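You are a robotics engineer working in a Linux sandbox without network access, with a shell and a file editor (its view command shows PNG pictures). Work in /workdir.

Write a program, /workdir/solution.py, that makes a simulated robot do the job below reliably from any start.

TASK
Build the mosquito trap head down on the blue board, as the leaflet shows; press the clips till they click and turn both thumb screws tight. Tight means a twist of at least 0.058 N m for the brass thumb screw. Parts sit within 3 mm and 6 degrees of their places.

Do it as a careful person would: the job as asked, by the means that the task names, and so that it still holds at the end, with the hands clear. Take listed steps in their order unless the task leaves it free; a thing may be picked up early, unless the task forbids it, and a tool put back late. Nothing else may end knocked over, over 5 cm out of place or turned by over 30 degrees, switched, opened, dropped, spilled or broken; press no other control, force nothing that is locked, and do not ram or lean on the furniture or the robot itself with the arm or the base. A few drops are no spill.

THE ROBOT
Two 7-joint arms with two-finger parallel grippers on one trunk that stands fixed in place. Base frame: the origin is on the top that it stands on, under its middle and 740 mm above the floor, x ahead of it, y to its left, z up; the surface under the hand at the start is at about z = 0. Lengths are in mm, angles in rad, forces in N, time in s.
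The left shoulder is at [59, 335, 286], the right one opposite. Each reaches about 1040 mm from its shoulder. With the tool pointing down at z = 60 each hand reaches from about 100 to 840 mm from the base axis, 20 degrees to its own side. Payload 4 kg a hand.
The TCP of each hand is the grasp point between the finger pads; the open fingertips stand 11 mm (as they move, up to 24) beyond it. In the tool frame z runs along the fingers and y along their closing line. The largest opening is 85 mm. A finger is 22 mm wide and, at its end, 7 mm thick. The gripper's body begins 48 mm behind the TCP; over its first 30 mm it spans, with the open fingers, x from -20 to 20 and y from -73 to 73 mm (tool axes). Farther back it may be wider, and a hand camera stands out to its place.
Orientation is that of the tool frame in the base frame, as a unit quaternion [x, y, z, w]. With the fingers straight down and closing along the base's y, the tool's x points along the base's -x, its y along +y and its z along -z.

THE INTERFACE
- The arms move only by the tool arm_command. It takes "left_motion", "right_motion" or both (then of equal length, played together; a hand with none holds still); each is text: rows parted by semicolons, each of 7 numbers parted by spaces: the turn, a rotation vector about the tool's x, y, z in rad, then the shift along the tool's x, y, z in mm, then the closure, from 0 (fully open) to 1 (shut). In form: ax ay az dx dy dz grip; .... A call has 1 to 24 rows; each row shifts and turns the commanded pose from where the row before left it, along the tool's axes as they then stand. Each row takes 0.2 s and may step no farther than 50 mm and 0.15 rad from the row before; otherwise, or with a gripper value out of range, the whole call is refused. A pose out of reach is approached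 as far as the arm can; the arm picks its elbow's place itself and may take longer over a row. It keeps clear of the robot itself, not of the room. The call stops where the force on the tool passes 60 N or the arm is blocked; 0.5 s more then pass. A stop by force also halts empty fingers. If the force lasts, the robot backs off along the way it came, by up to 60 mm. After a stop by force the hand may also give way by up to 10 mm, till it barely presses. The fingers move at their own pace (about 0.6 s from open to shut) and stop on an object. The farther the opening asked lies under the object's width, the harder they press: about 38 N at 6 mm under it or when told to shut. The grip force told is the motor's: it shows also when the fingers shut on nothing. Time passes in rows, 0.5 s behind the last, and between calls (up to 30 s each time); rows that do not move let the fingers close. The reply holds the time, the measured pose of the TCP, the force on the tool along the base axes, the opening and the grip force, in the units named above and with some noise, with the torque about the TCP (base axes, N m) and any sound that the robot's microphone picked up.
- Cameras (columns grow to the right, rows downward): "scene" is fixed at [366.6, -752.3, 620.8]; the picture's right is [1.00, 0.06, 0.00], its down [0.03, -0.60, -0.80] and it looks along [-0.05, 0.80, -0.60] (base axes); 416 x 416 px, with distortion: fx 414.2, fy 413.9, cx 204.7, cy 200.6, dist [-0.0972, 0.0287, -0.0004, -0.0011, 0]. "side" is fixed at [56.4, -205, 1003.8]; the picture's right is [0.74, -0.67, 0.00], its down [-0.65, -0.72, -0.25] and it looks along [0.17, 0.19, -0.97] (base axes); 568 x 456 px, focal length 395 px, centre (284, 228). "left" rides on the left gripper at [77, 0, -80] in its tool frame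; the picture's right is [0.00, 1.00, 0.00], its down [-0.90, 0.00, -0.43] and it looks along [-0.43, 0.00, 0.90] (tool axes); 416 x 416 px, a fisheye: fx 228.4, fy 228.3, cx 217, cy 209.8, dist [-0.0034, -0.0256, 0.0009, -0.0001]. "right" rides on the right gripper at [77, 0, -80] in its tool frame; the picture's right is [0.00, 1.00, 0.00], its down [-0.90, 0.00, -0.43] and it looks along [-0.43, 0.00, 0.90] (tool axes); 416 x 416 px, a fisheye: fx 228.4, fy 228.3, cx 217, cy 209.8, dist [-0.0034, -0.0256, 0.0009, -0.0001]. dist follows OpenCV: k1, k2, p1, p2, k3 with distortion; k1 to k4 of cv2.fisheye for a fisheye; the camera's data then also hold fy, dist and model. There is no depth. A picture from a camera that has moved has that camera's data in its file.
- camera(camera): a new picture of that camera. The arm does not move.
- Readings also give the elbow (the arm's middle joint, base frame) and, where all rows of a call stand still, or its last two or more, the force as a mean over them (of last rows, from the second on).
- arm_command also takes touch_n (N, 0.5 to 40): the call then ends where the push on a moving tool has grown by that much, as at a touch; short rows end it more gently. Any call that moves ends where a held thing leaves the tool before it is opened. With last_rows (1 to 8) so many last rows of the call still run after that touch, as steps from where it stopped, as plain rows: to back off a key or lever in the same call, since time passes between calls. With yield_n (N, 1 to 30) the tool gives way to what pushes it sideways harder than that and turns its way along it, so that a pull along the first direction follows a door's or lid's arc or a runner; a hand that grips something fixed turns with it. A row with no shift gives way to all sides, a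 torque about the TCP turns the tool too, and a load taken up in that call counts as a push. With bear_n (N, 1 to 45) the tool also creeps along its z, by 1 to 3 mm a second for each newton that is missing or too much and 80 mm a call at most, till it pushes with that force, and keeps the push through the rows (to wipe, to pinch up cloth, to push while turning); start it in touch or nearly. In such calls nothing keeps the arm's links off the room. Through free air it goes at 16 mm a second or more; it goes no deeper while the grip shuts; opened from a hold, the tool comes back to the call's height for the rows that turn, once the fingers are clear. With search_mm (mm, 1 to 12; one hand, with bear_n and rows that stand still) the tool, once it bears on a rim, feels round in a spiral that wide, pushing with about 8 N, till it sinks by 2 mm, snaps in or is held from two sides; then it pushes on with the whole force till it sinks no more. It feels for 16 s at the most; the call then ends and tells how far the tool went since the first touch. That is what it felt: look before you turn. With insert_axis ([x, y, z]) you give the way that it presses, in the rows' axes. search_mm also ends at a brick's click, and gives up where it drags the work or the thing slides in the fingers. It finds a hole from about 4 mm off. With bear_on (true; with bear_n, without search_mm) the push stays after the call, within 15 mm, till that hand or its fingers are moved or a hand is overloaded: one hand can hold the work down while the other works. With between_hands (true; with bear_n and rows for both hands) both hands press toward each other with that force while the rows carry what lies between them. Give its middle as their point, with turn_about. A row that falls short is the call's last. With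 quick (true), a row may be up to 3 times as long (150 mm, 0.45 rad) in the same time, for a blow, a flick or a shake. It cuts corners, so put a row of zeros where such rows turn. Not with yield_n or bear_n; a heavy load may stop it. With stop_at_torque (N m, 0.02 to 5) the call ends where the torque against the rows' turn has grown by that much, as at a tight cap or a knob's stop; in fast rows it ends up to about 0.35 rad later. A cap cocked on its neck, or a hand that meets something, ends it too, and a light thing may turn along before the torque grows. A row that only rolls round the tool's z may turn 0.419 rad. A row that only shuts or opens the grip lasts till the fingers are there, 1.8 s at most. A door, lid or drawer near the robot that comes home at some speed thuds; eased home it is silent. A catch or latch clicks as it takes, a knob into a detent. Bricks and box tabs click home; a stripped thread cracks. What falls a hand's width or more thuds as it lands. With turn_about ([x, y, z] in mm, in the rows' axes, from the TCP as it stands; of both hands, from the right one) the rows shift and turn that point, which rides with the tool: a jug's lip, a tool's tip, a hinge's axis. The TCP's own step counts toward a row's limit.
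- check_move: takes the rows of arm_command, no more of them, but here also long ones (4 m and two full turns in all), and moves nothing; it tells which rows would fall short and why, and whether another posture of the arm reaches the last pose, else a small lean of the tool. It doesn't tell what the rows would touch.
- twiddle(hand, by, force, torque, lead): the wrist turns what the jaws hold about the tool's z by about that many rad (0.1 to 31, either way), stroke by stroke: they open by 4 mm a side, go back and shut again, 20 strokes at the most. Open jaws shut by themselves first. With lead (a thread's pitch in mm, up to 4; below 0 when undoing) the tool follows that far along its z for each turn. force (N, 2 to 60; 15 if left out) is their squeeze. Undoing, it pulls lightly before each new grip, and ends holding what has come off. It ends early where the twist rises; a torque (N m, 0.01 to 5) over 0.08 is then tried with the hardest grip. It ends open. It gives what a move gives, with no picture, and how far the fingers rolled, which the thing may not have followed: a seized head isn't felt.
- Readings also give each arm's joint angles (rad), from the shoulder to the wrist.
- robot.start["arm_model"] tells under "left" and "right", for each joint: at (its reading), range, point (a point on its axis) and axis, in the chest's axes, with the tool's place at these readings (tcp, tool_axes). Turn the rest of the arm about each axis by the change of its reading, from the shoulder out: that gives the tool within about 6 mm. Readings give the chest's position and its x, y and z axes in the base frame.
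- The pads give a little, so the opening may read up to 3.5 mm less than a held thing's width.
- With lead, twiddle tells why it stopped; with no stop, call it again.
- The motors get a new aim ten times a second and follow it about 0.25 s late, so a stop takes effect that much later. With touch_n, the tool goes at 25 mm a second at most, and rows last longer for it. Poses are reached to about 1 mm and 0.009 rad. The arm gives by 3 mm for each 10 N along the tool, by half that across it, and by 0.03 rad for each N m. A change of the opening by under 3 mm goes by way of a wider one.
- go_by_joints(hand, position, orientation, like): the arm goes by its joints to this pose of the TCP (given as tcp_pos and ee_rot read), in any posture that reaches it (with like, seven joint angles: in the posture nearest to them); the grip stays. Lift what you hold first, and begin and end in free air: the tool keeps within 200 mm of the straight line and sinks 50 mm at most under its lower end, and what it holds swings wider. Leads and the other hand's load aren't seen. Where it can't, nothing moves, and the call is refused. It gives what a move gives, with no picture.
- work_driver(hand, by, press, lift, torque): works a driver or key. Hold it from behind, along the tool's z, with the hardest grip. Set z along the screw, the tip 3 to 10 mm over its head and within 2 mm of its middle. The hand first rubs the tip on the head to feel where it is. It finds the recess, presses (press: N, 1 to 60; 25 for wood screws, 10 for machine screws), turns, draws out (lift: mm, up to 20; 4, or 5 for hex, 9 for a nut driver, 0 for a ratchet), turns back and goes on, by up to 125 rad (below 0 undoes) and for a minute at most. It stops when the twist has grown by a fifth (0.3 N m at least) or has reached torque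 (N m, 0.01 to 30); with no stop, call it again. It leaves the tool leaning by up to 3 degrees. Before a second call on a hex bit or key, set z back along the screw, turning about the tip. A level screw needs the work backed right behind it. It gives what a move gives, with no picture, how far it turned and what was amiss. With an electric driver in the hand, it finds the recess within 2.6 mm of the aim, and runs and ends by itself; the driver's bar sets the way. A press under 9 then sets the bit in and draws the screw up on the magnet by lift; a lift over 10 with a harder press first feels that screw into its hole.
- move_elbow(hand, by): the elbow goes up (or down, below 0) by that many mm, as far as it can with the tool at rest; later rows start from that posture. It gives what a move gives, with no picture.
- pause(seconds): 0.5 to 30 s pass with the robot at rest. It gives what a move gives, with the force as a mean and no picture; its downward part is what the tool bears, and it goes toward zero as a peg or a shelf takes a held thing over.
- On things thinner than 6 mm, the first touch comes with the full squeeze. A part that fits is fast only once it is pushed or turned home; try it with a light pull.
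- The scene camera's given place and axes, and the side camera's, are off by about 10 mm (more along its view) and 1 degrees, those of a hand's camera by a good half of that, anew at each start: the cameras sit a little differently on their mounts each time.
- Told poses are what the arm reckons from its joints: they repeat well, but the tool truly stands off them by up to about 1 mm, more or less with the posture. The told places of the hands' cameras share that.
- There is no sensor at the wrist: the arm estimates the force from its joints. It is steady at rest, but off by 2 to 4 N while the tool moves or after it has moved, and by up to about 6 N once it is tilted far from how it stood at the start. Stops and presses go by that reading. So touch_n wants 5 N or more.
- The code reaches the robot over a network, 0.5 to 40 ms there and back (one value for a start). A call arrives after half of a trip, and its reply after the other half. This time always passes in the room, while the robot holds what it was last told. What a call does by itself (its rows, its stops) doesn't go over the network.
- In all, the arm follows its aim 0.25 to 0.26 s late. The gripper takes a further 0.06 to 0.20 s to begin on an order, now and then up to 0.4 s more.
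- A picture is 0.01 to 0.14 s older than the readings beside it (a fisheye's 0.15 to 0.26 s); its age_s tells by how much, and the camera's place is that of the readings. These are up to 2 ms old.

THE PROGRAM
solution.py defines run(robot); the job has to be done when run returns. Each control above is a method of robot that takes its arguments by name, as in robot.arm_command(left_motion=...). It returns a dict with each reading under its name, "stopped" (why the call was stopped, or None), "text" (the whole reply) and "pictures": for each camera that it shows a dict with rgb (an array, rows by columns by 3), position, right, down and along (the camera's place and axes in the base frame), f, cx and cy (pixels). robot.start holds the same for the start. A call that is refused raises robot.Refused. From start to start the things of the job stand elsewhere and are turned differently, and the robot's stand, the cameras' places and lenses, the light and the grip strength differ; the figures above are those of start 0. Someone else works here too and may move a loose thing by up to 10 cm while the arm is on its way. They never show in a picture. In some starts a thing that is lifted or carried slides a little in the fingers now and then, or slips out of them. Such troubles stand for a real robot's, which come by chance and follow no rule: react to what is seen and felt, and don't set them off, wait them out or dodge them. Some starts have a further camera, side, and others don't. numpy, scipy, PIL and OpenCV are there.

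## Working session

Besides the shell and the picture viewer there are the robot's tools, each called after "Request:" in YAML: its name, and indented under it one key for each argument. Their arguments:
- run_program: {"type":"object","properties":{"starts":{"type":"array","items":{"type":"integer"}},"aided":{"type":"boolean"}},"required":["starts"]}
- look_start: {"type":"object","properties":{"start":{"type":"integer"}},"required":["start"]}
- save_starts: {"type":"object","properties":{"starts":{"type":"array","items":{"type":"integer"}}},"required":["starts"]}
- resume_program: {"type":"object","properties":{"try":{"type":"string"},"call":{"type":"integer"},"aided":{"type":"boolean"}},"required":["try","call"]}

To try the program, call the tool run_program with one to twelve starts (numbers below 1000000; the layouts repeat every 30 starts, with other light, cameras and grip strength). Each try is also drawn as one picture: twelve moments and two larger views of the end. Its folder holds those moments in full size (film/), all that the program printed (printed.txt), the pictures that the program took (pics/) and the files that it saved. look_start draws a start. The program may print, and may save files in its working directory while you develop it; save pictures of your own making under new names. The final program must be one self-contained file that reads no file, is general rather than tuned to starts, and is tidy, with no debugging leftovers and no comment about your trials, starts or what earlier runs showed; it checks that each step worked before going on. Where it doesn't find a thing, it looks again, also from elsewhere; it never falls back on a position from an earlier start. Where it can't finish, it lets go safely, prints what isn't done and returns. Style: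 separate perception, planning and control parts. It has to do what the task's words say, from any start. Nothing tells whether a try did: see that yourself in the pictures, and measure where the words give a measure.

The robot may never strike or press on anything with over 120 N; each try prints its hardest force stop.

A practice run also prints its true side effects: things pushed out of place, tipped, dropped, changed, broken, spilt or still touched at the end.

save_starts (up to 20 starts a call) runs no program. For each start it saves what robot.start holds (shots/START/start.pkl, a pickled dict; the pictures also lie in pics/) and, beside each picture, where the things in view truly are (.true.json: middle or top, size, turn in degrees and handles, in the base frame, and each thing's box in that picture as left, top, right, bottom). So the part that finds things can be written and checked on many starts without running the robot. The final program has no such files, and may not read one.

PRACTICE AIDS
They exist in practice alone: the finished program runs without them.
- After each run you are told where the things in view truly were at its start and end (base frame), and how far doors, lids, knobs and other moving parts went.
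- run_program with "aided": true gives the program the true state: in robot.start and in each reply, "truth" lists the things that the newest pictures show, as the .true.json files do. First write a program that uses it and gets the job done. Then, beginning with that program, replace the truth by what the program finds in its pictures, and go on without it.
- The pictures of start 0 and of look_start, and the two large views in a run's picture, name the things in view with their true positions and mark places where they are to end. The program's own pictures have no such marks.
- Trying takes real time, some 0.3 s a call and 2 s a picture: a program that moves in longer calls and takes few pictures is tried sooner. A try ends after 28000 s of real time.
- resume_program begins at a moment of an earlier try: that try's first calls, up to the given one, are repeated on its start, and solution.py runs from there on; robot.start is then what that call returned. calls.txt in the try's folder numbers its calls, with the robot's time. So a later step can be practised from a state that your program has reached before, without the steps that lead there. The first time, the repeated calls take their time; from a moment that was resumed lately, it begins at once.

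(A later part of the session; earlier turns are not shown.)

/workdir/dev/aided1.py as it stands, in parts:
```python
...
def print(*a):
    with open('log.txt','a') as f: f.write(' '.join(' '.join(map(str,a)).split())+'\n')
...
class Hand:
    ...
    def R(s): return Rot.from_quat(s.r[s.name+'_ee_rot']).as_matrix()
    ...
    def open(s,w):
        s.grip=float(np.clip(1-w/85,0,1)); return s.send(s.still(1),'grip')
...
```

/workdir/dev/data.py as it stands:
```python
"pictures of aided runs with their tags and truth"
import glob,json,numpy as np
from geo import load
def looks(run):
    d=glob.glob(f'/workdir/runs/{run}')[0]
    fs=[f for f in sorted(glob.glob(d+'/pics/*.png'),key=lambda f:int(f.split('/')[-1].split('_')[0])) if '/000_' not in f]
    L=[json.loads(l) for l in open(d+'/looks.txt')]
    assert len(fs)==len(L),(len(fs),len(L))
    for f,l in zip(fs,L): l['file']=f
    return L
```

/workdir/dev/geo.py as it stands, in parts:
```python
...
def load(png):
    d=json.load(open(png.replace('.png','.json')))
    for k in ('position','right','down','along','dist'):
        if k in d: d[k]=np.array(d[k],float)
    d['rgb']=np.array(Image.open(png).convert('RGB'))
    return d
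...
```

```bash
cd /workdir; cat solution.py; cat dev/mont.py dev/last.py
```

```text
import numpy as np
from scipy.spatial.transform import Rotation as Rot
import builtins
def print(*a):
    with open('log.txt','a') as f: f.write(' '.join(' '.join(map(str,a)).split())+'\n')
DOWN=np.diag([-1.,1,-1])
def orient(yaw=0,pitch=0,roll=0):
    return Rot.from_euler('z',yaw,degrees=True).as_matrix()@Rot.from_euler('y',-pitch,degrees=True).as_matrix()@Rot.from_euler('x',roll,degrees=True).as_matrix()@DOWN
def tip(w): return 10.3+np.sqrt(57.15**2-(w/2-4.9)**2)-43
class Hand:
    def __init__(s,robot,name):
        s.robot=robot;s.name=name;s.r=robot.start
        s.grip=max(0,1-s.w/85) if s.r[name+'_finger_force']<5 else max(0,min(1,1-(s.w-8)/85))
        s.sync()
    def sync(s): s.cp,s.cR=s.p,s.R
    @property
    def p(s): return np.array(s.r[s.name+'_tcp_pos'])
    @property
    def R(s): return Rot.from_quat(s.r[s.name+'_ee_rot']).as_matrix()
    @property
    def F(s): return np.array(s.r[s.name+'_contact_force'])
    @property
    def w(s): return s.r[s.name+'_grip_width']
    def log(s,tag):
        known=('clock','left_','right_','chest','left joints','right joints')
        extra=[l for l in s.r['text'].split('\n') if not l.startswith(known)]; extra=[l[:17] if 'as much as was asked' in l else l for l in extra]
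        print(f"{s.r['clock']:6.1f} {s.name[0]} {tag:8s}",s.p,'e',np.round(s.p-s.cp,1),np.round(np.degrees(Rot.from_matrix(s.R@s.cR.T).as_rotvec()),1),'F',s.F,'w',s.w,s.r[s.name+'_finger_force'],'el',int(s.r[s.name+'_elbow'][1]),extra or '')
    def rows(s,p1,R1,step):
        p0,R0=s.cp,s.cR
        rv=Rot.from_matrix(R0.T@R1).as_rotvec()
        n=int(max(1,np.ceil(np.linalg.norm(p1-p0)/step),np.ceil(np.linalg.norm(rv)/.145)))
        out=[];R=R0
        for i in range(n):
            out.append([*(rv/n),*(R.T@(p1-p0)/n),s.grip]); R=R@Rot.from_rotvec(rv/n).as_matrix()
        s.cp,s.cR=p1,R1
        return out
    def send(s,rows,tag='',**kw):
        for i in range(0,len(rows),24):
            s.r=s.robot.arm_command(**{s.name+'_motion':'; '.join(' '.join(f'{v:.5f}' for v in r) for r in rows[i:i+24])},**kw)
            if s.r['stopped']: break
        if tag!="q2" and ("reach" in s.r["text"] or tag not in ("grip","q","travel") or s.r['stopped'] or 'heard' in s.r['text'] or (tag=='grip' and s.r[s.name+'_finger_force']>5)): s.log(tag)
        if s.r['stopped'] or 'bear_n' in kw: s.sync()
        return s.r
    def still(s,n): return [[0]*6+[s.grip]]*n
    def go(s,*ps,R=None,step=45,still=0,tag='go',**kw):
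        rows=[]
        for p in ps: rows+=s.rows(np.array(p,float),s.cR if R is None else R,step)
        return s.send(rows+s.still(still),tag,**kw)
    def dz(s,d,step=45,**kw): return s.go(s.cp+[0,0,d],step=step,**kw)
    def open(s,w):
        s.grip=float(np.clip(1-w/85,0,1)); return s.send(s.still(1),'grip')
    def snap(s): return s.robot.camera(camera=s.name)['pictures'][s.name]
    def travel(s,p,R,z=150):
        z=max(z,p[2]); rows=[]
        if s.cp[2]<z: rows+=s.rows(np.r_[s.cp[:2],z],s.cR,45)
        rows+=s.rows(np.r_[p[:2],z],R,45)
        if p[2]<z: rows+=s.rows(np.array(p,float),R,30)
        s.send(rows+s.still(2),'travel')
    def home(s,p,yaw=0):
        sg=1 if s.name=='left' else -1
        j1=-np.arctan2(p[1]-sg*333,p[0]-60)*sg
        like=[j1,.4,0,1.8,0,1.,np.pi/2-sg*j1-np.radians(yaw)]
        s.r=s.robot.go_by_joints(hand=s.name,position=list(map(float,p)),orientation=Rot.from_matrix(orient(yaw)).as_quat().tolist(),like=like)
        s.sync(); s.log('home'); print(np.round(like,2),s.r[s.name+'_joint angles'])
    def cam(s,at,R,dist,z=150):
        along=R@np.array([-0.43,0,0.903]); c=np.array(at)-along*dist
        s.travel(c-R@np.array([77,0,-80.]),R,z)
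        return s.snap()
    def push(s,F,**kw):
        return s.send(s.still(10),f'bear{F}',bear_n=F,**kw)
    def press(s,*Fs,d=22):
        for F in Fs: s.dz(-d,step=1,touch_n=F,tag=f'press{F}')
    def pull(s,d=2.5): s.dz(d,step=1,still=2,tag='pull'); s.dz(-d,tag='q')
    def pick(s,xy,zt,w,R,wide=14,z=130):
        s.open(min(85,w+wide)); p=np.r_[xy,zt]-R[:,2]*tip(w); s.travel(p+[0,0,35],R,z); s.snap()
        s.go(p,step=10,still=1); s.open(max(0,w-10))
    def bring(s,xy,zt,w,R,z=130,h=14):
        p=np.r_[xy,zt]-R[:,2]*tip(w); s.travel(p+[0,0,h],R,z); s.snap(); s.dz(6-h,step=5,tag='q')
    def leave(s,w,h=45):
        s.open(w); s.dz(h,still=2,tag='q'); s.snap()
HX,HY=300.,-78.
def curve(H,steps,tag=''):
    out=[]
    for d in steps:
        H.dz(d,step=1,still=2,tag='q2'); t=H.r['text']
        out.append(f"{H.cp[2]:.1f}/{H.p[2]:.1f}/{H.r[H.name+'_mean force'][2]:.1f}"+(' *'+t.split('heard:')[1].split('\n')[0] if 'heard' in t else ''))
    print(tag,' | '.join(out))
def home_in(H,xy,z,Fs=(5,8,12,16,22),R=None):
    H.open(0); H.travel([*xy,z+23.7+6],H.cR if R is None else R,H.cp[2])
    for F in Fs:
        H.press(F)
        if 'heard' in H.r['text']: break
    H.dz(35,tag='q'); H.open(70); H.dz(1,still=2,tag='q'); H.snap()
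def setdown(H,xy,zt,w,R,z=130,h=14,gap=2.5):
    p=np.r_[xy,zt]-R[:,2]*tip(w); H.travel(p+[0,0,h],R,z); H.snap(); H.go(p+[0,0,gap],step=1.5,touch_n=5,tag='set')
import json
NP=[0]
def look(H,tag,cam=None):
    r=H.robot.camera(camera=cam or H.name); T=r['truth']; T=T['things'] if isinstance(T,dict) else T
    with open('looks.txt','a') as f: f.write(json.dumps(dict(tag=tag,cam=cam or H.name,clock=float(H.r['clock']),p=H.p.tolist(),q=list(map(float,H.r[H.name+'_ee_rot'])),w=float(H.w),truth=T),default=lambda a:np.asarray(a).tolist())+'\n')
    return T
def near(T,name,p,far=1e9):
    c=[t for t in T if name in t['name']]
    if not c: return None
    t=min(c,key=lambda t:np.linalg.norm(np.array(t['centre'])[:len(p)]-p))
    return t if np.linalg.norm(np.array(t['centre'])[:len(p)]-p)<far else None
def fix(H):
    H.cp=H.cp+.4*(H.p-H.cp); H.cR=Rot.from_rotvec(.5*Rot.from_matrix(H.R@H.cR.T).as_rotvec()).as_matrix()@H.cR
def click(H,xy,z,tag,fmax=9):
    H.open(0); H.travel([*xy,z+23.7+3.5],orient(0),H.cp[2]); f0=H.F[2]; out=[]
    for i in range(16):
        H.dz(-1,tag='q2'); t=H.r['text']; out.append(f"{H.p[2]-23.7:.1f}/{H.F[2]-f0:.1f}"+(' *'+t.split('heard:')[1].split('\n')[0] if 'heard' in t else ''))
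        if 'heard' in t or H.F[2]-f0>fmax: break
    print('CLICK',tag,' | '.join(out))
def run(robot):
    L=Hand(robot,'left');R=Hand(robot,'right')
    L.go([410,240,220],R=orient(0),tag='q'); R.go([410,-240,220],R=orient(0),tag='q')
    for H in (L,R): H.r=robot.move_elbow(hand=H.name,by=100)
    S=np.array([300.,-78]); top=42
    jobs=[('cell',L,(248,152),0,18,18,90,0,4,5,(0,0),31,14),('disc',L,(330,169),0,21,22,0,0,24,2.5,(0,0),32,9),('dome',L,(470,42),0,22,44,90,0,26.5,2.5,(0,0),38,9),
      ('post',L,(265,232),0,35,14,0,-15,28.7,2.5,(0,-46),48,9),('post',L,(265,277),0,35,14,0,-15,28.7,2.5,(0,46),48,9),('housing',L,(445,212),-53.75,36,2.5,0,0,57,2.5,(0,0),24,9),
      ('fan',L,(360,312),0,17,50,0,0,69,2.5,(0,0),0,0),('cover',R,(280,-238),0,56,30,0,0,83.3,3,(0,0),0,0),
      ('screw',R,(475,-68),0,37,14,0,0,90.5,0,(-41,-41),0,0),('screw',R,(475,-18),0,37,14,0,0,90.5,0,(41,41),0,0),
      ('cage',R,(435,-178),-53.75,56,2.5,0,0,97.7,2.5,(0,0),70,9),('plate',R,(435,-321),0,22.5,36,0,0,151.5,2.5,(0,0),31,9),
      ('foot',R,(238,-333),0,17.5,16,0,-20,159.3,3,(-37,-37),25,6),('foot',R,(272,-369),0,17.5,16,0,-20,159.3,3,(-37,37),25,6),('foot',R,(306,-333),0,16,16,0,-12,159.3,3,(37,-37),25,6),('foot',R,(340,-369),0,16,16,0,0,159.3,3,(37,37),25,6)]
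    tops=dict(cell=42,disc=57,dome=65,post=78,housing=108,fan=108,cover=154,screw=154,cage=169,plate=183,foot=186)
    for name,H,xy,off,zt,w,yaw,pitch,lift,gap,at,ptop,fmax in jobs:
        print('==',name); O=orient(yaw,pitch); xy=np.array(xy,float); Z=max(top,72)+zt-12+25+15
        if name=='cover': L.travel([380,260,250],orient(0)); R.open(70); R.travel([*S,top+24+45],orient(0),200); look(R,'stack')
        if abs(H.r[H.name+'_elbow'][1])>460: H.r=robot.move_elbow(hand=H.name,by=100); H.log('elbow')
        H.open(min(85,w+16))
        for k in range(3):
            p=np.r_[xy+[0,off],zt]-O[:,2]*tip(w); H.travel(p+[0,0,45],O,Z); fix(H)
            T=look(H,'pre '+name); t=near(T,name,xy)
            if t is None: t=near(look(H,'scene','scene'),name,xy)
            d=np.array(t['centre'][:2])-xy; xy=xy+d
            if np.linalg.norm(d)<6: break
            print('MOVED',t); look(H,'scene','scene')
        a=(t['yaw']+90+45)%90-45 if name in('housing','cage','cover','plate','fan') else (t['yaw']+90+90)%180-90 if name in ('post','cell') else 0
        Og=orient(yaw+a,pitch); p=np.r_[xy+off*np.array([-np.sin(np.radians(a)),np.cos(np.radians(a))]),zt]-Og[:,2]*tip(w)
        H.go(p+[0,0,25],p,R=Og,step=10,still=1,tag='q'); H.open(max(0,w-10)); c0=np.array(t['centre'])-H.p
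        H.dz(25,step=8,tag='q',still=2); T=look(H,'lifted '+name); t=near(T,name,H.p+c0); print('lifted',H.w,t and (np.round(np.array(t['centre'])-H.p-c0,1),t['yaw'],t['tilt']))
        p=np.r_[S+at+[0,off],zt+lift]-O[:,2]*tip(w); h=dict(cell=25,dome=28,fan=35,housing=20).get(name,16)
        H.travel(p+[0,0,h],O,Z); fix(H); T=look(H,'hover '+name); t=near(T,name,H.p+c0); print('hover',H.w,t and (np.round(np.array(t['centre'])-H.p-c0,1),t['yaw'],t['tilt']))
        if H.w<w-2.2 or not t or np.linalg.norm(t['centre']-H.p-c0)>12: print('LOST'); look(H,'scene','scene'); H.dz(40); look(H,'lost'); continue
        if np.linalg.norm(t['centre']-H.p-c0)>1.8: print('SLID'); p=p-(t['centre']-H.p-c0)
        H.go(p+[0,0,gap+8],step=8,tag='q'); H.go(p+[0,0,gap-(3 if name=='screw' else 0)],step=1.5,touch_n=5,tag='set')
        if name=='screw':
            g=1-11.5/85; o=1-22/85; H.send([[0]*6+[g]]+[[0,0,.41,0,0,0,g]]*10+[[0]*6+[o]]+[[0,0,-.41,0,0,0,o]]*10,'stroke')
        H.open(w+(8 if name in('cell','fan') else 14)); H.dz(45 if name=='fan' else 25,tag='q'); top=tops[name]
        if fmax: click(H,S+at+([0,off] if name=='cage' else [0,0]),ptop+lift+(5 if name=='cell' else 1),name,fmax)
        H.grip=1-70/85; H.go([*H.cp[:2],top+24+25],tag='q'); H.go([*S,top+24+45],R=orient(0),still=2,tag='q'); T=look(H,'placed '+name)
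        t=near(T,name,np.r_[S+at,lift+25]); print('placed',t and (t['centre'],t['yaw'],t['tilt'])); t=near(T,'lamp head',S)
        if t: print('head',t['centre'],t['yaw']); S=np.array(t['centre'][:2])
        if t and t['tilt']>5: return
    R.dz(50)
import sys,glob
from geo import *
def virt(p,at,half,n=540):
    "pinhole view from the same camera place, aimed at the point"
    at=np.array(at,float); a=at-p['position']; d=np.linalg.norm(a); a/=d
    r=np.array(p['right'])-a*np.dot(p['right'],a); r/=np.linalg.norm(r); dn=np.cross(a,r)
    t=np.linspace(-half,half,n)
    X=at-t[:,None,None]*dn-t[None,:,None]*r
    return warp(p,X)
def grid(ims,nc=3):
    ims=list(ims)
    while len(ims)%nc: ims.append(ims[0]*0)
    return np.vstack([np.hstack(ims[i:i+nc]) for i in range(0,len(ims),nc)])
if __name__=='__main__':
    fs=[f for f in sorted(glob.glob('../runs/004_start0/pics/*.png')) if '/000_' not in f]
    T=[('head',[280,-78,40],6,75),('cell',[248,152,22],6,35),('disc',[330,169,22],5,45),('posts',[265,255,35],5,55),('fan',[360,312,22],5,42),('housing',[445,212,35],5,78),('dome',[470,42,28],5,32),('screws',[475,-43,35],5,50),('cage',[435,-178,50],5,85),('plate',[435,-321,22],5,72),('feet',[290,-350,20],5,70),('cover',[280,-238,35],5,75)]
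    i=0
    for n,at,k,h in T:
        Image.fromarray(grid([virt(load(f),at,h) for f in fs[i:i+k]])).save(f'../p_{n}.png'); print(n,[f[-13:] for f in fs[i:i+k]]); i+=k
"montage of the hand pictures of a run: last.py [run] [first] [count]"
import sys,glob,numpy as np,cv2
from PIL import Image
d=sorted(glob.glob('/workdir/runs/'+(sys.argv[1] if len(sys.argv)>1 else '')+'*'))[-1]
fs=[f for f in sorted(glob.glob(d+'/pics/*.png'),key=lambda f:int(f.split('/')[-1].split('_')[0])) if '/000_' not in f]
if len(sys.argv)>2:
    if ',' in sys.argv[2]: fs=[f for f in fs if int(f.split('/')[-1].split('_')[0]) in eval(sys.argv[2])]
    else: fs=fs[int(sys.argv[2]):][:int(sys.argv[3]) if len(sys.argv)>3 else 99]
ims=[]
for f in fs:
    a=np.array(Image.open(f).convert('RGB'))[90:370,72:352].copy(); cv2.putText(a,f.split('/')[-1][:-4],(2,12),0,.45,(255,255,0),1); ims.append(a)
nc=5
while len(ims)%nc: ims.append(ims[0]*0)
Image.fromarray(np.vstack([np.hstack(ims[i:i+nc]) for i in range(0,len(ims),nc)])).save('/workdir/v.png')
```

View /workdir/start0/pics/000_scene.png

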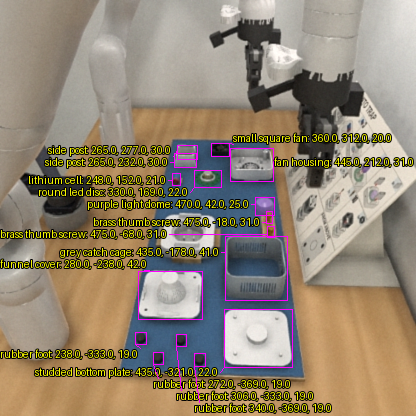

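```bash
cd /workdir/dev; python - <<'E'
from data import *
L=looks('022_start1')
for i,l in enumerate(L): print(i,l['tag'],l['cam'],np.round(l['p']),l['w'],l['file'][-14:],[t['name'] for t in l['truth']][:0])
print(L[5]['truth'])
E
python last.py 022_start1 0 30
```

```text
0 pre cell left [248. 152.  87.] 33.9 s/008_left.png []
1 lifted cell left [248. 152.  68.] 17.7 s/013_left.png []
2 hover cell left [300. -78.  72.] 17.7 s/016_left.png []
3 placed cell left [300. -78. 112.] 70.5 s/040_left.png []
4 pre disc left [331. 169.  90.] 38.4 s/044_left.png []
5 lifted disc left [331. 169.  70.] 21.9 s/048_left.png []
6 hover disc left [301. -78.  85.] 21.9 s/051_left.png []
7 placed disc left [300. -78. 126.] 70.5 s/067_left.png []
8 pre dome left [470.  42.  88.] 60.3 s/071_left.png []
9 lifted dome left [470.  42.  69.] 44.1 s/075_left.png []
10 hover dome left [300. -78.  99.] 44.1 s/078_left.png []
11 placed dome left [301. -78. 135.] 69.9 s/095_left.png []
12 pre post left [271. 232. 104.] 30.0 s/099_left.png []
13 lifted post left [272. 232.  84.] 14.1 s/104_left.png []
14 hover post left [ 307. -123.  103.] 14.1 s/107_left.png []
15 placed post left [301. -78. 147.] 70.8 s/123_left.png []
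16 pre post left [271. 277. 104.] 30.9 s/126_left.png []
17 lifted post left [271. 277.  83.] 14.1 s/131_left.png []
18 hover post left [306. -32. 103.] 14.1 s/133_left.png []
19 placed post left [300. -78. 147.] 70.5 s/150_left.png []
20 pre housing left [445. 160. 106.] 18.0 s/154_left.png []
21 lifted housing left [445. 159.  85.] 2.4 s/159_left.png []
22 hover housing left [ 300. -131.  137.] 2.4 s/161_left.png []
23 placed housing left [300. -78. 177.] 69.9 s/176_left.png []
24 pre fan left [360. 312.  84.] 66.0 s/180_left.png []
25 lifted fan left [361. 312.  63.] 50.1 s/184_left.png []
26 hover fan left [300. -78. 142.] 50.1 s/187_left.png []
27 placed fan left [300. -78. 178.] 69.9 s/194_left.png []
28 stack right [300. -78. 177.] 70.5 /199_right.png []
29 pre cover right [ 280. -237.  124.] 46.5 /202_right.png []
30 lifted cover right [ 280. -238.  104.] 30.0 /207_right.png []
31 hover cover right [300. -78. 179.] 30.0 /209_right.png []
32 placed cover right [300. -78. 223.] 70.5 /216_right.png []
33 pre screw right [475. -68. 107.] 30.3 /220_right.png []
34 lifted screw right [475. -68.  86.] 14.1 /224_right.png []
35 hover screw right [ 259. -119.  168.] 14.1 /226_right.png []
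36 placed screw right [300. -77. 222.] 69.9 /235_right.png []
37 pre screw right [475. -18. 106.] 30.0 /238_right.png []
38 lifted screw right [475. -18.  86.] 14.1 /243_right.png []
39 hover screw right [341. -38. 167.] 14.1 /245_right.png []
40 placed screw right [300. -79. 223.] 69.9 /254_right.png []
41 pre cage right [ 435. -232.  126.] 18.3 /257_right.png []
42 lifted cage right [ 435. -232.  105.] 2.4 /261_right.png []
43 hover cage right [ 299. -132.  194.] 2.4 /264_right.png []
44 placed cage right [300. -78. 238.] 70.5 /280_right.png []
45 pre plate right [ 434. -321.   91.] 52.5 /284_right.png []
46 lifted plate right [ 436. -321.   71.] 36.0 /288_right.png []
47 hover plate right [301. -78. 213.] 36.0 /290_right.png []
48 placed plate right [300. -78. 252.] 70.5 /308_right.png []
49 pre foot right [ 247. -333.   86.] 32.4 /311_right.png []
50 lifted foot right [ 247. -333.   66.] 15.9 /316_right.png []
51 hover foot right [ 272. -115.  216.] 15.9 /318_right.png []
52 placed foot right [299. -77. 255.] 70.5 /332_right.png []
53 pre foot right [ 280. -369.   85.] 32.4 /335_right.png []
54 lifted foot right [ 281. -368.   66.] 15.9 /339_right.png []
55 hover foot right [271. -40. 215.] 15.9 /341_right.png []
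56 placed foot right [300. -77. 254.] 70.5 /355_right.png []
57 pre foot right [ 311. -333.   84.] 32.4 /358_right.png []
58 lifted foot right [ 311. -333.   64.] 15.9 /362_right.png []
59 hover foot right [ 342. -114.  214.] 15.9 /365_right.png []
60 placed foot right [300. -78. 255.] 70.5 /379_right.png []
61 pre foot right [ 340. -369.   86.] 32.4 /382_right.png []
62 lifted foot right [ 340. -369.   65.] 15.9 /387_right.png []
63 hover foot right [337. -41. 216.] 15.9 /389_right.png []
64 placed foot right [300. -78. 255.] 70.5 /403_right.png []
[{'name': 'small square fan', 'centre': [360.0, 312.0, 20.0], 'size': [50.0, 50.0, 15.0], 'yaw': -90.0, 'tilt': 0, 'foot_top_z': [12.0, 27.0]}, {'name': 'funnel cover', 'centre': [280.0, -238.0, 42.0], 'size': [110.0, 110.0, 56.0], 'yaw': -90.0, 'tilt': 0, 'foot_top_z': [14.0, 70.0]}, {'name': 'lithium cell', 'centre': [300.0, -78.0, 26.0], 'size': [35.0, 18.0, 18.0], 'yaw': -90.0, 'tilt': 11, 'foot_top_z': [15.0, 36.0]}, {'name': 'round led disc', 'centre': [331.0, 169.0, 47.0], 'size': [72.0, 72.0, 20.0], 'yaw': -90.0, 'tilt': 0, 'foot_top_z': [37.0, 57.0]}, {'name': 'purple light dome', 'centre': [470.0, 42.0, 25.0], 'size': [44.0, 44.0, 26.0], 'yaw': -90.0, 'tilt': 0, 'foot_top_z': [12.0, 38.0]}, {'name': 'side post', 'centre': [265.0, 232.0, 30.0], 'size': [14.0, 60.0, 36.0], 'yaw': -90.0, 'tilt': 0, 'foot_top_z': [12.0, 48.0]}, {'name': 'side post', 'centre': [265.0, 277.0, 30.0], 'size': [14.0, 60.0, 36.0], 'yaw': -90.0, 'tilt': 0, 'foot_top_z': [12.0, 48.0]}, {'name': 'fan housing', 'centre': [445.0, 212.0, 31.0], 'size': [110.0, 110.0, 38.0], 'yaw': -90.0, 'tilt': 0, 'foot_top_z': [12.0, 50.0]}, {'name': 'brass thumb screw', 'centre': [475.0, -18.0, 31.0], 'size': [14.0, 14.0, 34.0], 'yaw': -90.0, 'tilt': 0, 'foot_top_z':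 [14.0, 48.0]}, {'name': 'brass thumb screw', 'centre': [475.0, -68.0, 31.0], 'size': [14.0, 14.0, 34.0], 'yaw': -90.0, 'tilt': 0, 'foot_top_z': [14.0, 48.0]}, {'name': 'grey catch cage', 'centre': [435.0, -178.0, 41.0], 'size': [110.0, 110.0, 58.0], 'yaw': -90.0, 'tilt': 0, 'foot_top_z': [12.0, 70.0]}, {'name': 'studded bottom plate', 'centre': [435.0, -321.0, 22.0], 'size': [110.0, 110.0, 19.0], 'yaw': -90.0, 'tilt': 0, 'foot_top_z': [12.0, 31.0]}, {'name': 'rubber foot', 'centre': [238.0, -333.0, 19.0], 'size': [16.0, 16.0, 13.0], 'yaw': -90.0, 'tilt': 0, 'foot_top_z': [12.0, 25.0]}, {'name': 'rubber foot', 'centre': [272.0, -369.0, 19.0], 'size': [16.0, 16.0, 13.0], 'yaw': -90.0, 'tilt': 0, 'foot_top_z': [12.0, 25.0]}, {'name': 'rubber foot', 'centre': [306.0, -333.0, 19.0], 'size': [16.0, 16.0, 13.0], 'yaw': -90.0, 'tilt': 0, 'foot_top_z': [12.0, 25.0]}, {'name': 'rubber foot', 'centre': [340.0, -369.0, 19.0], 'size': [16.0, 16.0, 13.0], 'yaw': -90.0, 'tilt': 0, 'foot_top_z': [12.0, 25.0]}]
```

View /workdir/v.png

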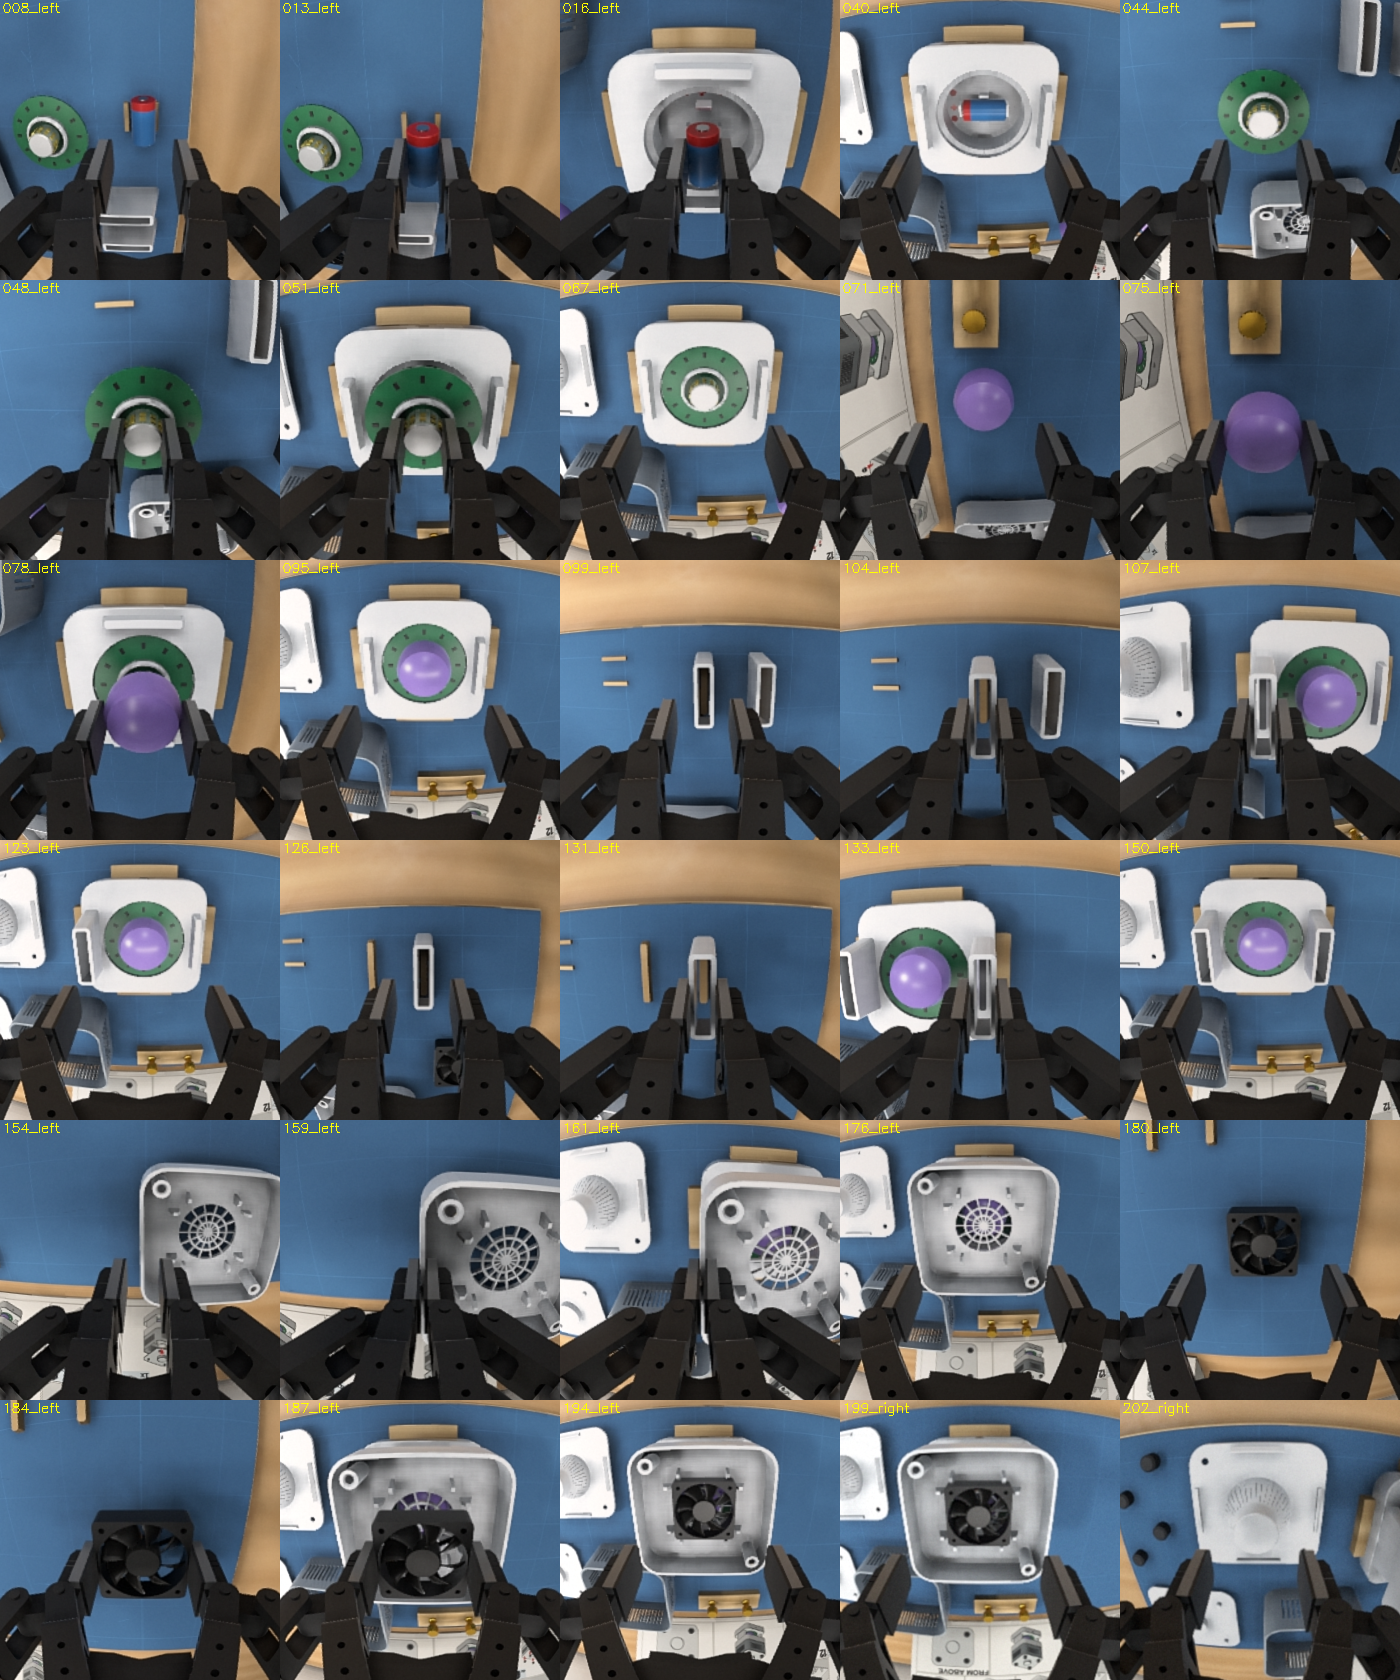

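```bash
cd /workdir/dev; python last.py 022_start1 30 35
```

```text
(no output)
```

View /workdir/v.png

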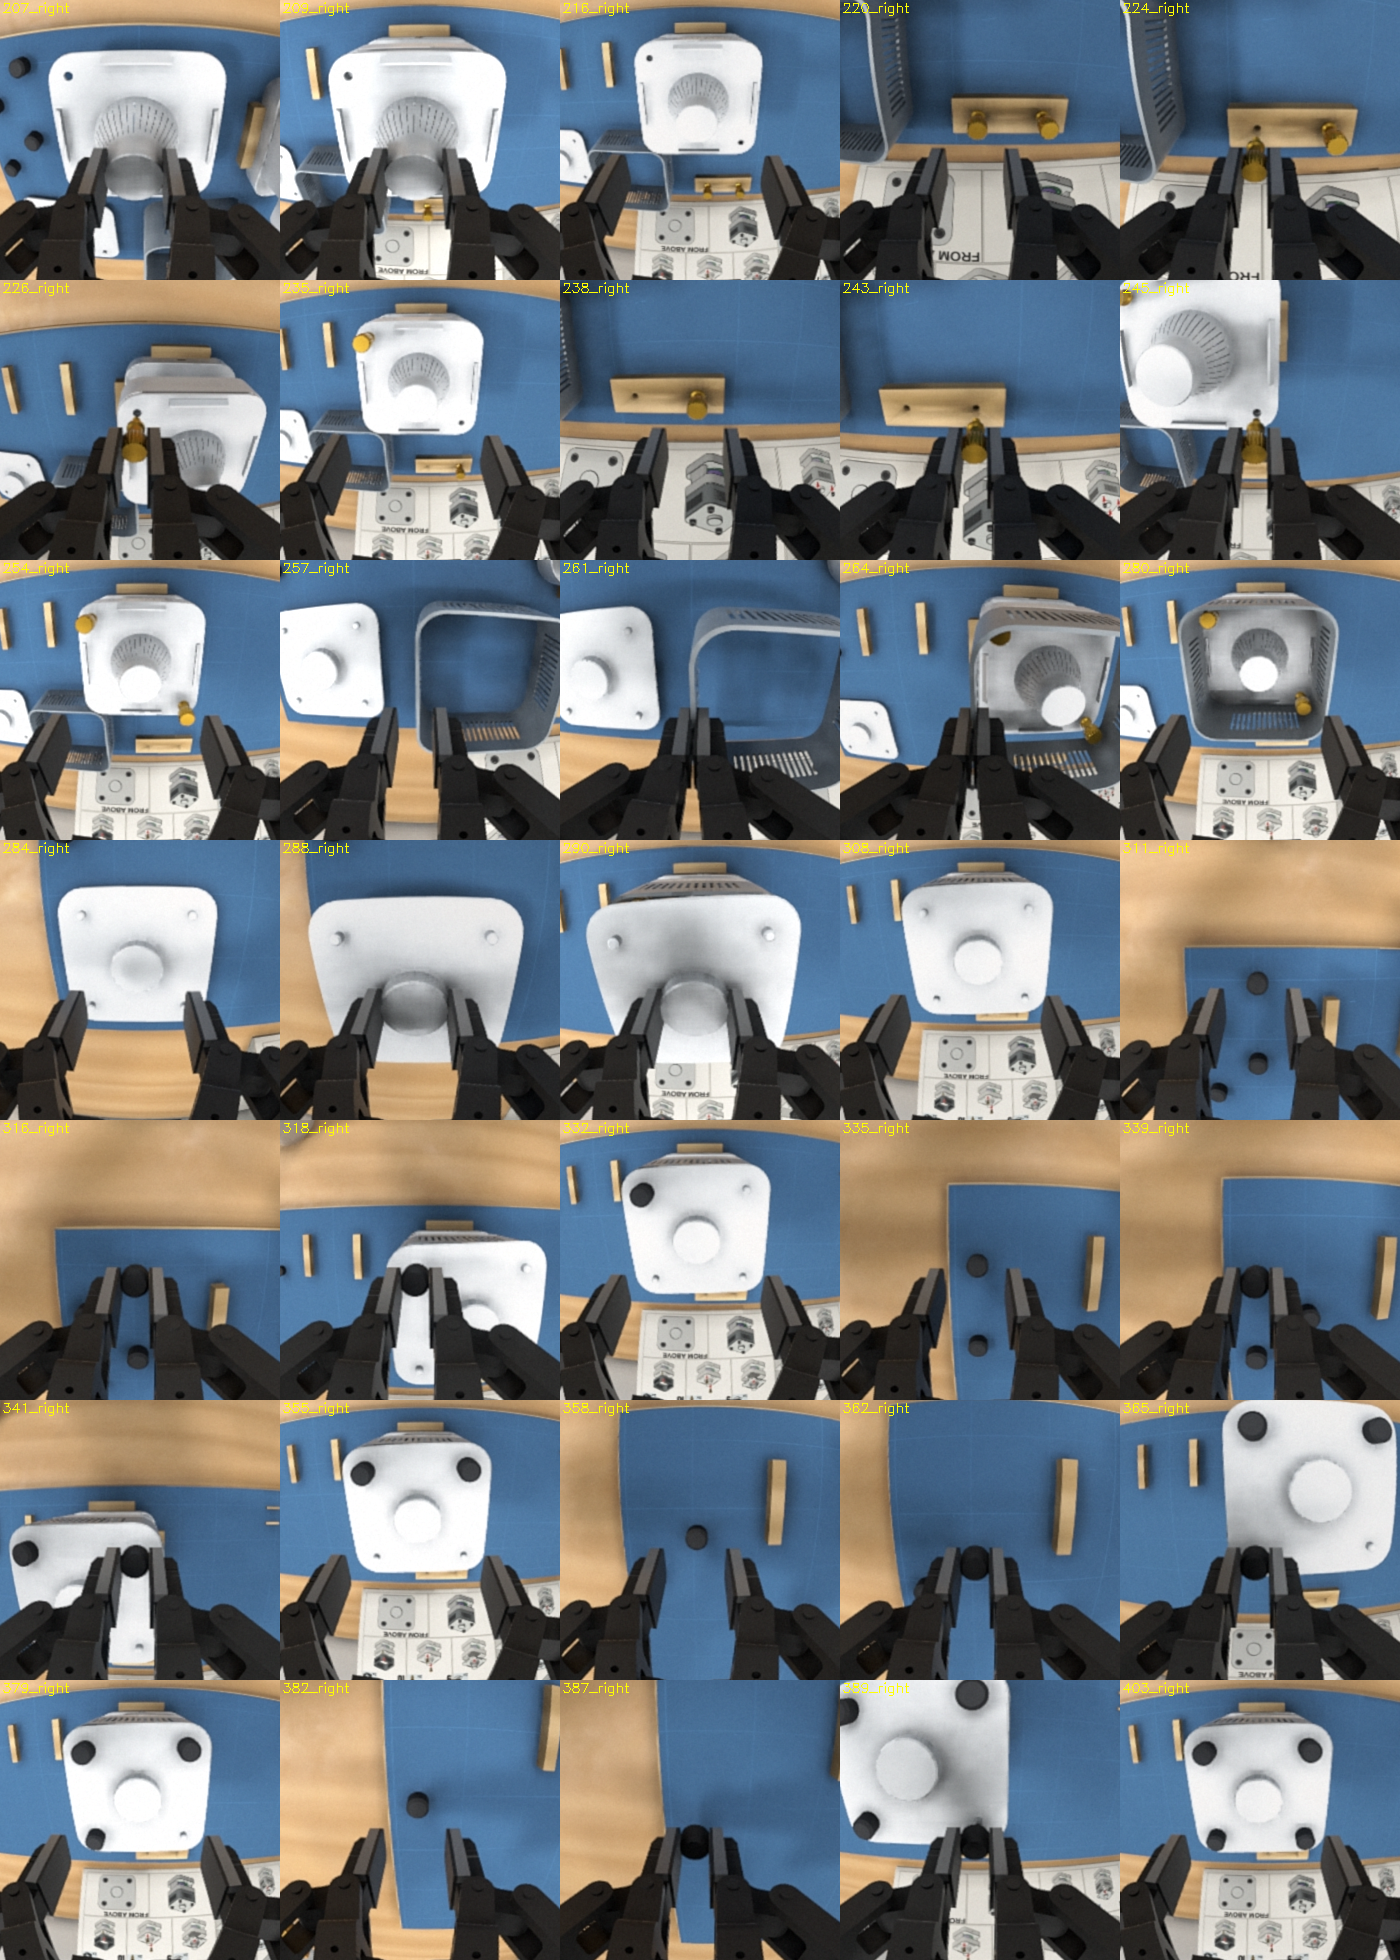

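```bash
cd /workdir/dev; python - <<'E'
import pickle,glob,numpy as np
from scipy.spatial.transform import Rotation as Rot
np.set_printoptions(precision=3,suppress=True,linewidth=200)
for s in list(range(0,12))+[1000,54321]:
    d=pickle.load(open(f'../shots/{s}/start.pkl','rb'))
    out=[]
    for h in ('left','right'):
        p=d['pictures'][h]; R=Rot.from_quat(d[h+'_ee_rot']).as_matrix()
        out+= [R.T@(np.array(p['position'])-d[h+'_tcp_pos']), R.T@p['along']]
    print(s,*out,round(p['f'],1),round(p['cx'],1),round(p['cy'],1),p['rgb'].shape,list(d['pictures']),d['left_tcp_pos'],d['right_tcp_pos'])
print({k:v for k,v in p.items() if k!='rgb'})
print(d['pictures']['scene']['position'])
E
cat ../runs/022_start1/pics/040_left.json; ls ../runs/022_start1
```

```text
0 [ 76.5   0.5 -79.7] [-0.429  0.     0.903] [ 76.74    0.06  -79.954] [-0.429 -0.     0.903] 228.4 217.0 209.8 (416, 416, 3) ['scene', 'right', 'left', 'side'] [431.8, 157.7, 278.3] [498.7, -217.9, 301.8]
1 [ 78.3  -0.3 -79.7] [-0.43  -0.     0.903] [ 77.4   0.6 -79.9] [-0.431  0.001  0.902] 228.4 217.0 209.8 (416, 416, 3) ['scene', 'right', 'left', 'side'] [416.3, 195.1, 285.3] [480.5, -254.9, 273.1]
2 [ 77.441   0.305 -79.854] [-0.43  -0.001  0.903] [ 76.9   0.4 -79.9] [-0.43  -0.001  0.903] 228.4 217.0 209.8 (416, 416, 3) ['scene', 'right', 'left', 'side'] [425.0, 174.5, 347.4] [482.5, -249.5, 274.7]
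3 [ 76.3  -0.3 -79.9] [-0.43   0.001  0.903] [ 76.94    0.06  -79.954] [-0.429  0.     0.903] 228.4 217.0 209.8 (416, 416, 3) ['scene', 'right', 'left', 'side'] [435.8, 146.8, 281.8] [432.4, -157.9, 366.0]
4 [ 77.   -0.9 -80.1] [-0.431 -0.     0.902] [ 77.24    0.36  -79.954] [-0.43  -0.002  0.903] 228.4 217.0 209.8 (416, 416, 3) ['scene', 'right', 'left', 'side'] [422.7, 180.3, 334.1] [421.7, -184.5, 366.7]
5 [ 76.9   0.8 -80.2] [-0.43  -0.     0.903] [ 76.54   -0.04  -79.953] [-0.429 -0.001  0.903] 228.4 217.0 209.8 (416, 416, 3) ['scene', 'right', 'left', 'side'] [423.2, 180.0, 361.4] [421.9, -182.9, 363.9]
6 [ 76.1  -0.4 -79.9] [-0.432 -0.001  0.902] [ 77.1  -0.4 -79.6] [-0.432 -0.001  0.902] 228.4 217.0 209.8 (416, 416, 3) ['scene', 'right', 'left', 'side'] [425.1, 175.3, 270.9] [411.9, -204.3, 347.1]
7 [ 76.34    0.5   -79.853] [-0.43  -0.002  0.903] [ 76.501   0.006 -79.7  ] [-0.431 -0.002  0.902] 228.4 217.0 209.8 (416, 416, 3) ['scene', 'right', 'left', 'side'] [416.1, 195.8, 261.2] [429.5, -162.2, 259.2]
8 [ 77.74   -0.044 -80.056] [-0.43  -0.001  0.903] [ 77.001   0.406 -80.099] [-0.431 -0.001  0.902] 228.4 217.0 209.8 (416, 416, 3) ['scene', 'right', 'left', 'side'] [500.9, 212.3, 305.5] [418.1, -192.2, 334.6]
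9 [ 77.6  -0.7 -79.9] [-0.429 -0.     0.903] [ 77.14    0.146 -80.054] [-0.429  0.001  0.903] 228.4 217.0 209.8 (416, 416, 3) ['scene', 'right', 'left', 'side'] [429.7, 163.2, 331.3] [406.3, -216.8, 346.8]
10 [ 76.6   0.6 -80. ] [-0.429 -0.001  0.903] [ 76.8  -0.3 -80.2] [-0.429 -0.     0.903] 228.4 217.0 209.8 (416, 416, 3) ['scene', 'right', 'left', 'side'] [432.4, 156.2, 348.4] [481.6, -252.2, 308.5]
11 [ 76.4  -1.2 -79.9] [-0.432  0.001  0.902] [ 77.3    -0.24  -80.101] [-0.432 -0.     0.902] 228.4 217.0 209.8 (416, 416, 3) ['scene', 'right', 'left', 'side'] [362.9, 99.1, 340.7] [466.7, -278.5, 319.4]
1000 [ 77.8    0.26 -79.9 ] [-0.432  0.002  0.902] [ 76.64    0.    -79.953] [-0.431  0.003  0.902] 228.4 217.0 209.8 (416, 416, 3) ['scene', 'right', 'left', 'side'] [412.2, 204.4, 356.7] [468.6, -275.4, 313.4]
54321 [ 77.2   0.7 -79.8] [-0.433 -0.     0.902] [ 76.66    0.26  -79.846] [-0.433 -0.001  0.901] 228.4 217.0 209.8 (416, 416, 3) ['scene', 'right', 'left', 'side'] [442.9, 123.1, 333.2] [430.8, -159.7, 297.9]
{'position': array([ 354.3, -159.6,  377.9]), 'right': array([-0.001,  1.   ,  0.001]), 'down': array([0.902, 0.001, 0.431]), 'along': array([ 0.431,  0.001, -0.902]), 'f': 228.4, 'cx': 217.0, 'cy': 209.8, 'fy': 228.3, 'dist': array([-0.003, -0.026,  0.001, -0.   ]), 'model': 'fisheye', 'age_s': 0.206}
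[ 448.3 -722.1  638.4]
{"position": [222.2, -77.6, 191.3], "right": [0.0054, 1.0, -0.0005], "down": [0.9031, -0.0047, 0.4295], "along": [0.4295, -0.0028, -0.9031], "f": 228.4, "cx": 217.0, "cy": 209.8, "fy": 228.3, "dist": [-0.0034, -0.0256, 0.0009, -0.0001], "model": "fisheye", "age_s": 0.164}calls.txt
film
film.png
log.txt
looks.txt
pics
printed.txt
solution.py
```

```bash
cd /workdir/dev; cat ba2.py ba3.py | head -80
```

```text
from ba import *
from mont import grid
R='004_start0'
def perview(p,m,curves,dof=6):
    x=np.zeros(6); c=np.vstack([P for P,_,_ in curves]).mean(0)
    q=corrected(p,m)
    T=lambda P,x:(P-c)@Rot.from_rotvec(x[3:]/57.3).as_matrix().T+c+x[:3]
    for reach in (3,2,1.5):
        ob=[measure(q,T(P,x),N,reach,pol) for P,N,pol in curves]
        f=lambda x:np.concatenate([((project(q,T(P,x))-uv)*n).sum(1)[ok] for (P,_,_),(uv,n,ok) in zip(curves,ob)]+[x*np.array([0,0,0,1,1,0])*(0 if dof==6 else 100)])
        r=least_squares(f,x,loss='cauchy',f_scale=.3);x=r.x
    print(np.round(x,2),np.median(abs(r.fun)).round(3),len(r.fun))
m=np.load('mL.npy')
for p in pics(R,[73,75,77,80,82]): perview(p,m,[(*rrect(55,55,18,50,c=(445,212)),1)])
for p in pics(R,[35,37,39,42,44]): perview(p,m,[(*circle(36,13.6,(330,169)),0)],4)
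for p in pics(R,[5,7,9,12,14,16]): perview(p,m,[(*rrect(55,55,18,40,c=(280,-78)),1)])
m=np.load('mR.npy')
for p in pics(R,[112,115,117,119,122]): perview(p,m,[(*rrect(55,55,18,70,c=(435,-178)),1)])
for p in pics(R,[125,127,130,132,134]): perview(p,m,[(*rrect(55,55,18,20,c=(435,-321)),1)])
for p in pics(R,[150,152,154,157,159]): perview(p,m,[(*rrect(55,55,18,26,c=(280,-238)),1)])
from ba import *
from mont import grid
R='004_start0'
mL=np.load('mL.npy'); mR=np.load('mR.npy')
diag=lambda x,y,a,r,z,s=(1,-1):[(*circle(r,z,(x+k*a,y+k*a),16),None) for k in s]
def pol(cs,p): return [(P,N,p) for P,N,_ in cs]
M={'housing':(dict(x=445,y=212,z=50,r=18,a=41.5,rb=5.5,rh=2.5,zb=49,rg=25,zg=24.5),lambda x,y,z,r,a,rb,rh,zb,rg,zg:[(*rrect(55,55,r,z,c=(x,y)),1)]+pol(diag(x,y,a,rb,zb),1)+pol(diag(x,y,a,rh,zb),-1)+[(*circle(rg,zg,(x,y)),-1)]),
 'disc':(dict(x=330,y=169,z=13.6,rr=19,zr=17),lambda x,y,z,rr,zr:[(*circle(36,z,(x,y)),0),(*circle(rr,zr,(x,y)),1)]),
 'head':(dict(x=300,y=-78,z=40,r=18,rc=36.5,rw=31,zw=36),lambda x,y,z,r,rc,rw,zw:[(*rrect(55,55,r,z,c=(x,y)),1),(*circle(rc,z,(x,y)),-1),(*circle(rw,zw,(x,y)),-1)]),
 'post':(dict(x=265,y=232,z=48,hx=30,hy=7,t=2.3,r=3),lambda x,y,z,hx,hy,t,r:[c for yy in (y,y+45) for c in [(*rrect(hx,hy,r,z,8,2,c=(x,yy)),1),(*rrect(hx-t,hy-t,.5,z,8,1,c=(x,yy)),-1)]]),
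 'fan':(dict(x=360,y=312,z=27,h=25,r=2,rh=9),lambda x,y,z,h,r,rh:[(*rrect(h,h,r,z,c=(x,y)),-1),(*circle(rh,z,(x,y)),1)]),
}
V=[(p,['housing']) for p in pics(R,[73,75,77,80,82])]+[(p,['disc']) for p in pics(R,[35,37,39,42,44])]+[(p,['head']) for p in pics(R,[5,7,9,12,14,16])]+[(p,['post']) for p in pics(R,[47,50,52,54,57])]+[(p,['fan']) for p in pics(R,[60,62,65,67,69])]
V+=[(load(f'../runs/{R}/pics/000_left.png'),['housing','disc'])]
m,D,C=solve(M,V,mL,[3,2,1.5,1.5]); np.save('mL.npy',m)
ims=[draw(V[i][0],m,C[V[i][1][0]],[D[V[i][1][0]][k] for k in 'xyz'],h,400) for i,h in ((2,75),(6,45),(11,70))]
four=lambda x,y,a,r,z:[(*circle(r,z,(x+k*a,y+j*a),12),1) for k in (1,-1) for j in (1,-1)]
M={'cage':(dict(x=435,y=-178,z=70,r=18,t=2.5),lambda x,y,z,r,t:[(*rrect(55,55,r,z,c=(x,y)),1),(*rrect(55-t,55-t,r-t,z,c=(x,y)),-1)]),
'plate':(dict(x=435,y=-321,z=20,r=18,a=37,rs=2.5,zs=26,rk=17.5,zk=31),lambda x,y,z,r,a,rs,zs,rk,zk:[(*rrect(55,55,r,z,c=(x,y)),1),(*circle(rk,zk,(x,y)),1)]+four(x,y,a,rs,zs)),
'cover':(dict(x=281,y=-238,z=26,r=18,a=41.5,rh=2.5,rk=15,zk=70),lambda x,y,z,r,a,rh,rk,zk:[(*rrect(55,55,r,z,c=(x,y)),1),(*circle(rk,zk,(x,y)),1)]+pol(diag(x,y,a,rh,z),-1))}
V=[(p,['cage']) for p in pics(R,[112,115,117,119,122])]+[(p,['plate']) for p in pics(R,[125,127,130,132,134])]+[(p,['cover']) for p in pics(R,[150,152,154,157,159])]
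V+=[(load(f'../runs/{R}/pics/000_right.png'),['cage','plate'])]
m,D,C=solve(M,V,mR,[3,2,1.5,1.5]); np.save('mR.npy',m)
ims+=[draw(V[i][0],m,C[V[i][1][0]],[D[V[i][1][0]][k] for k in 'xyz'],75,400) for i in (4,9,14)]
Image.fromarray(grid(ims)).save('../v.png')
```

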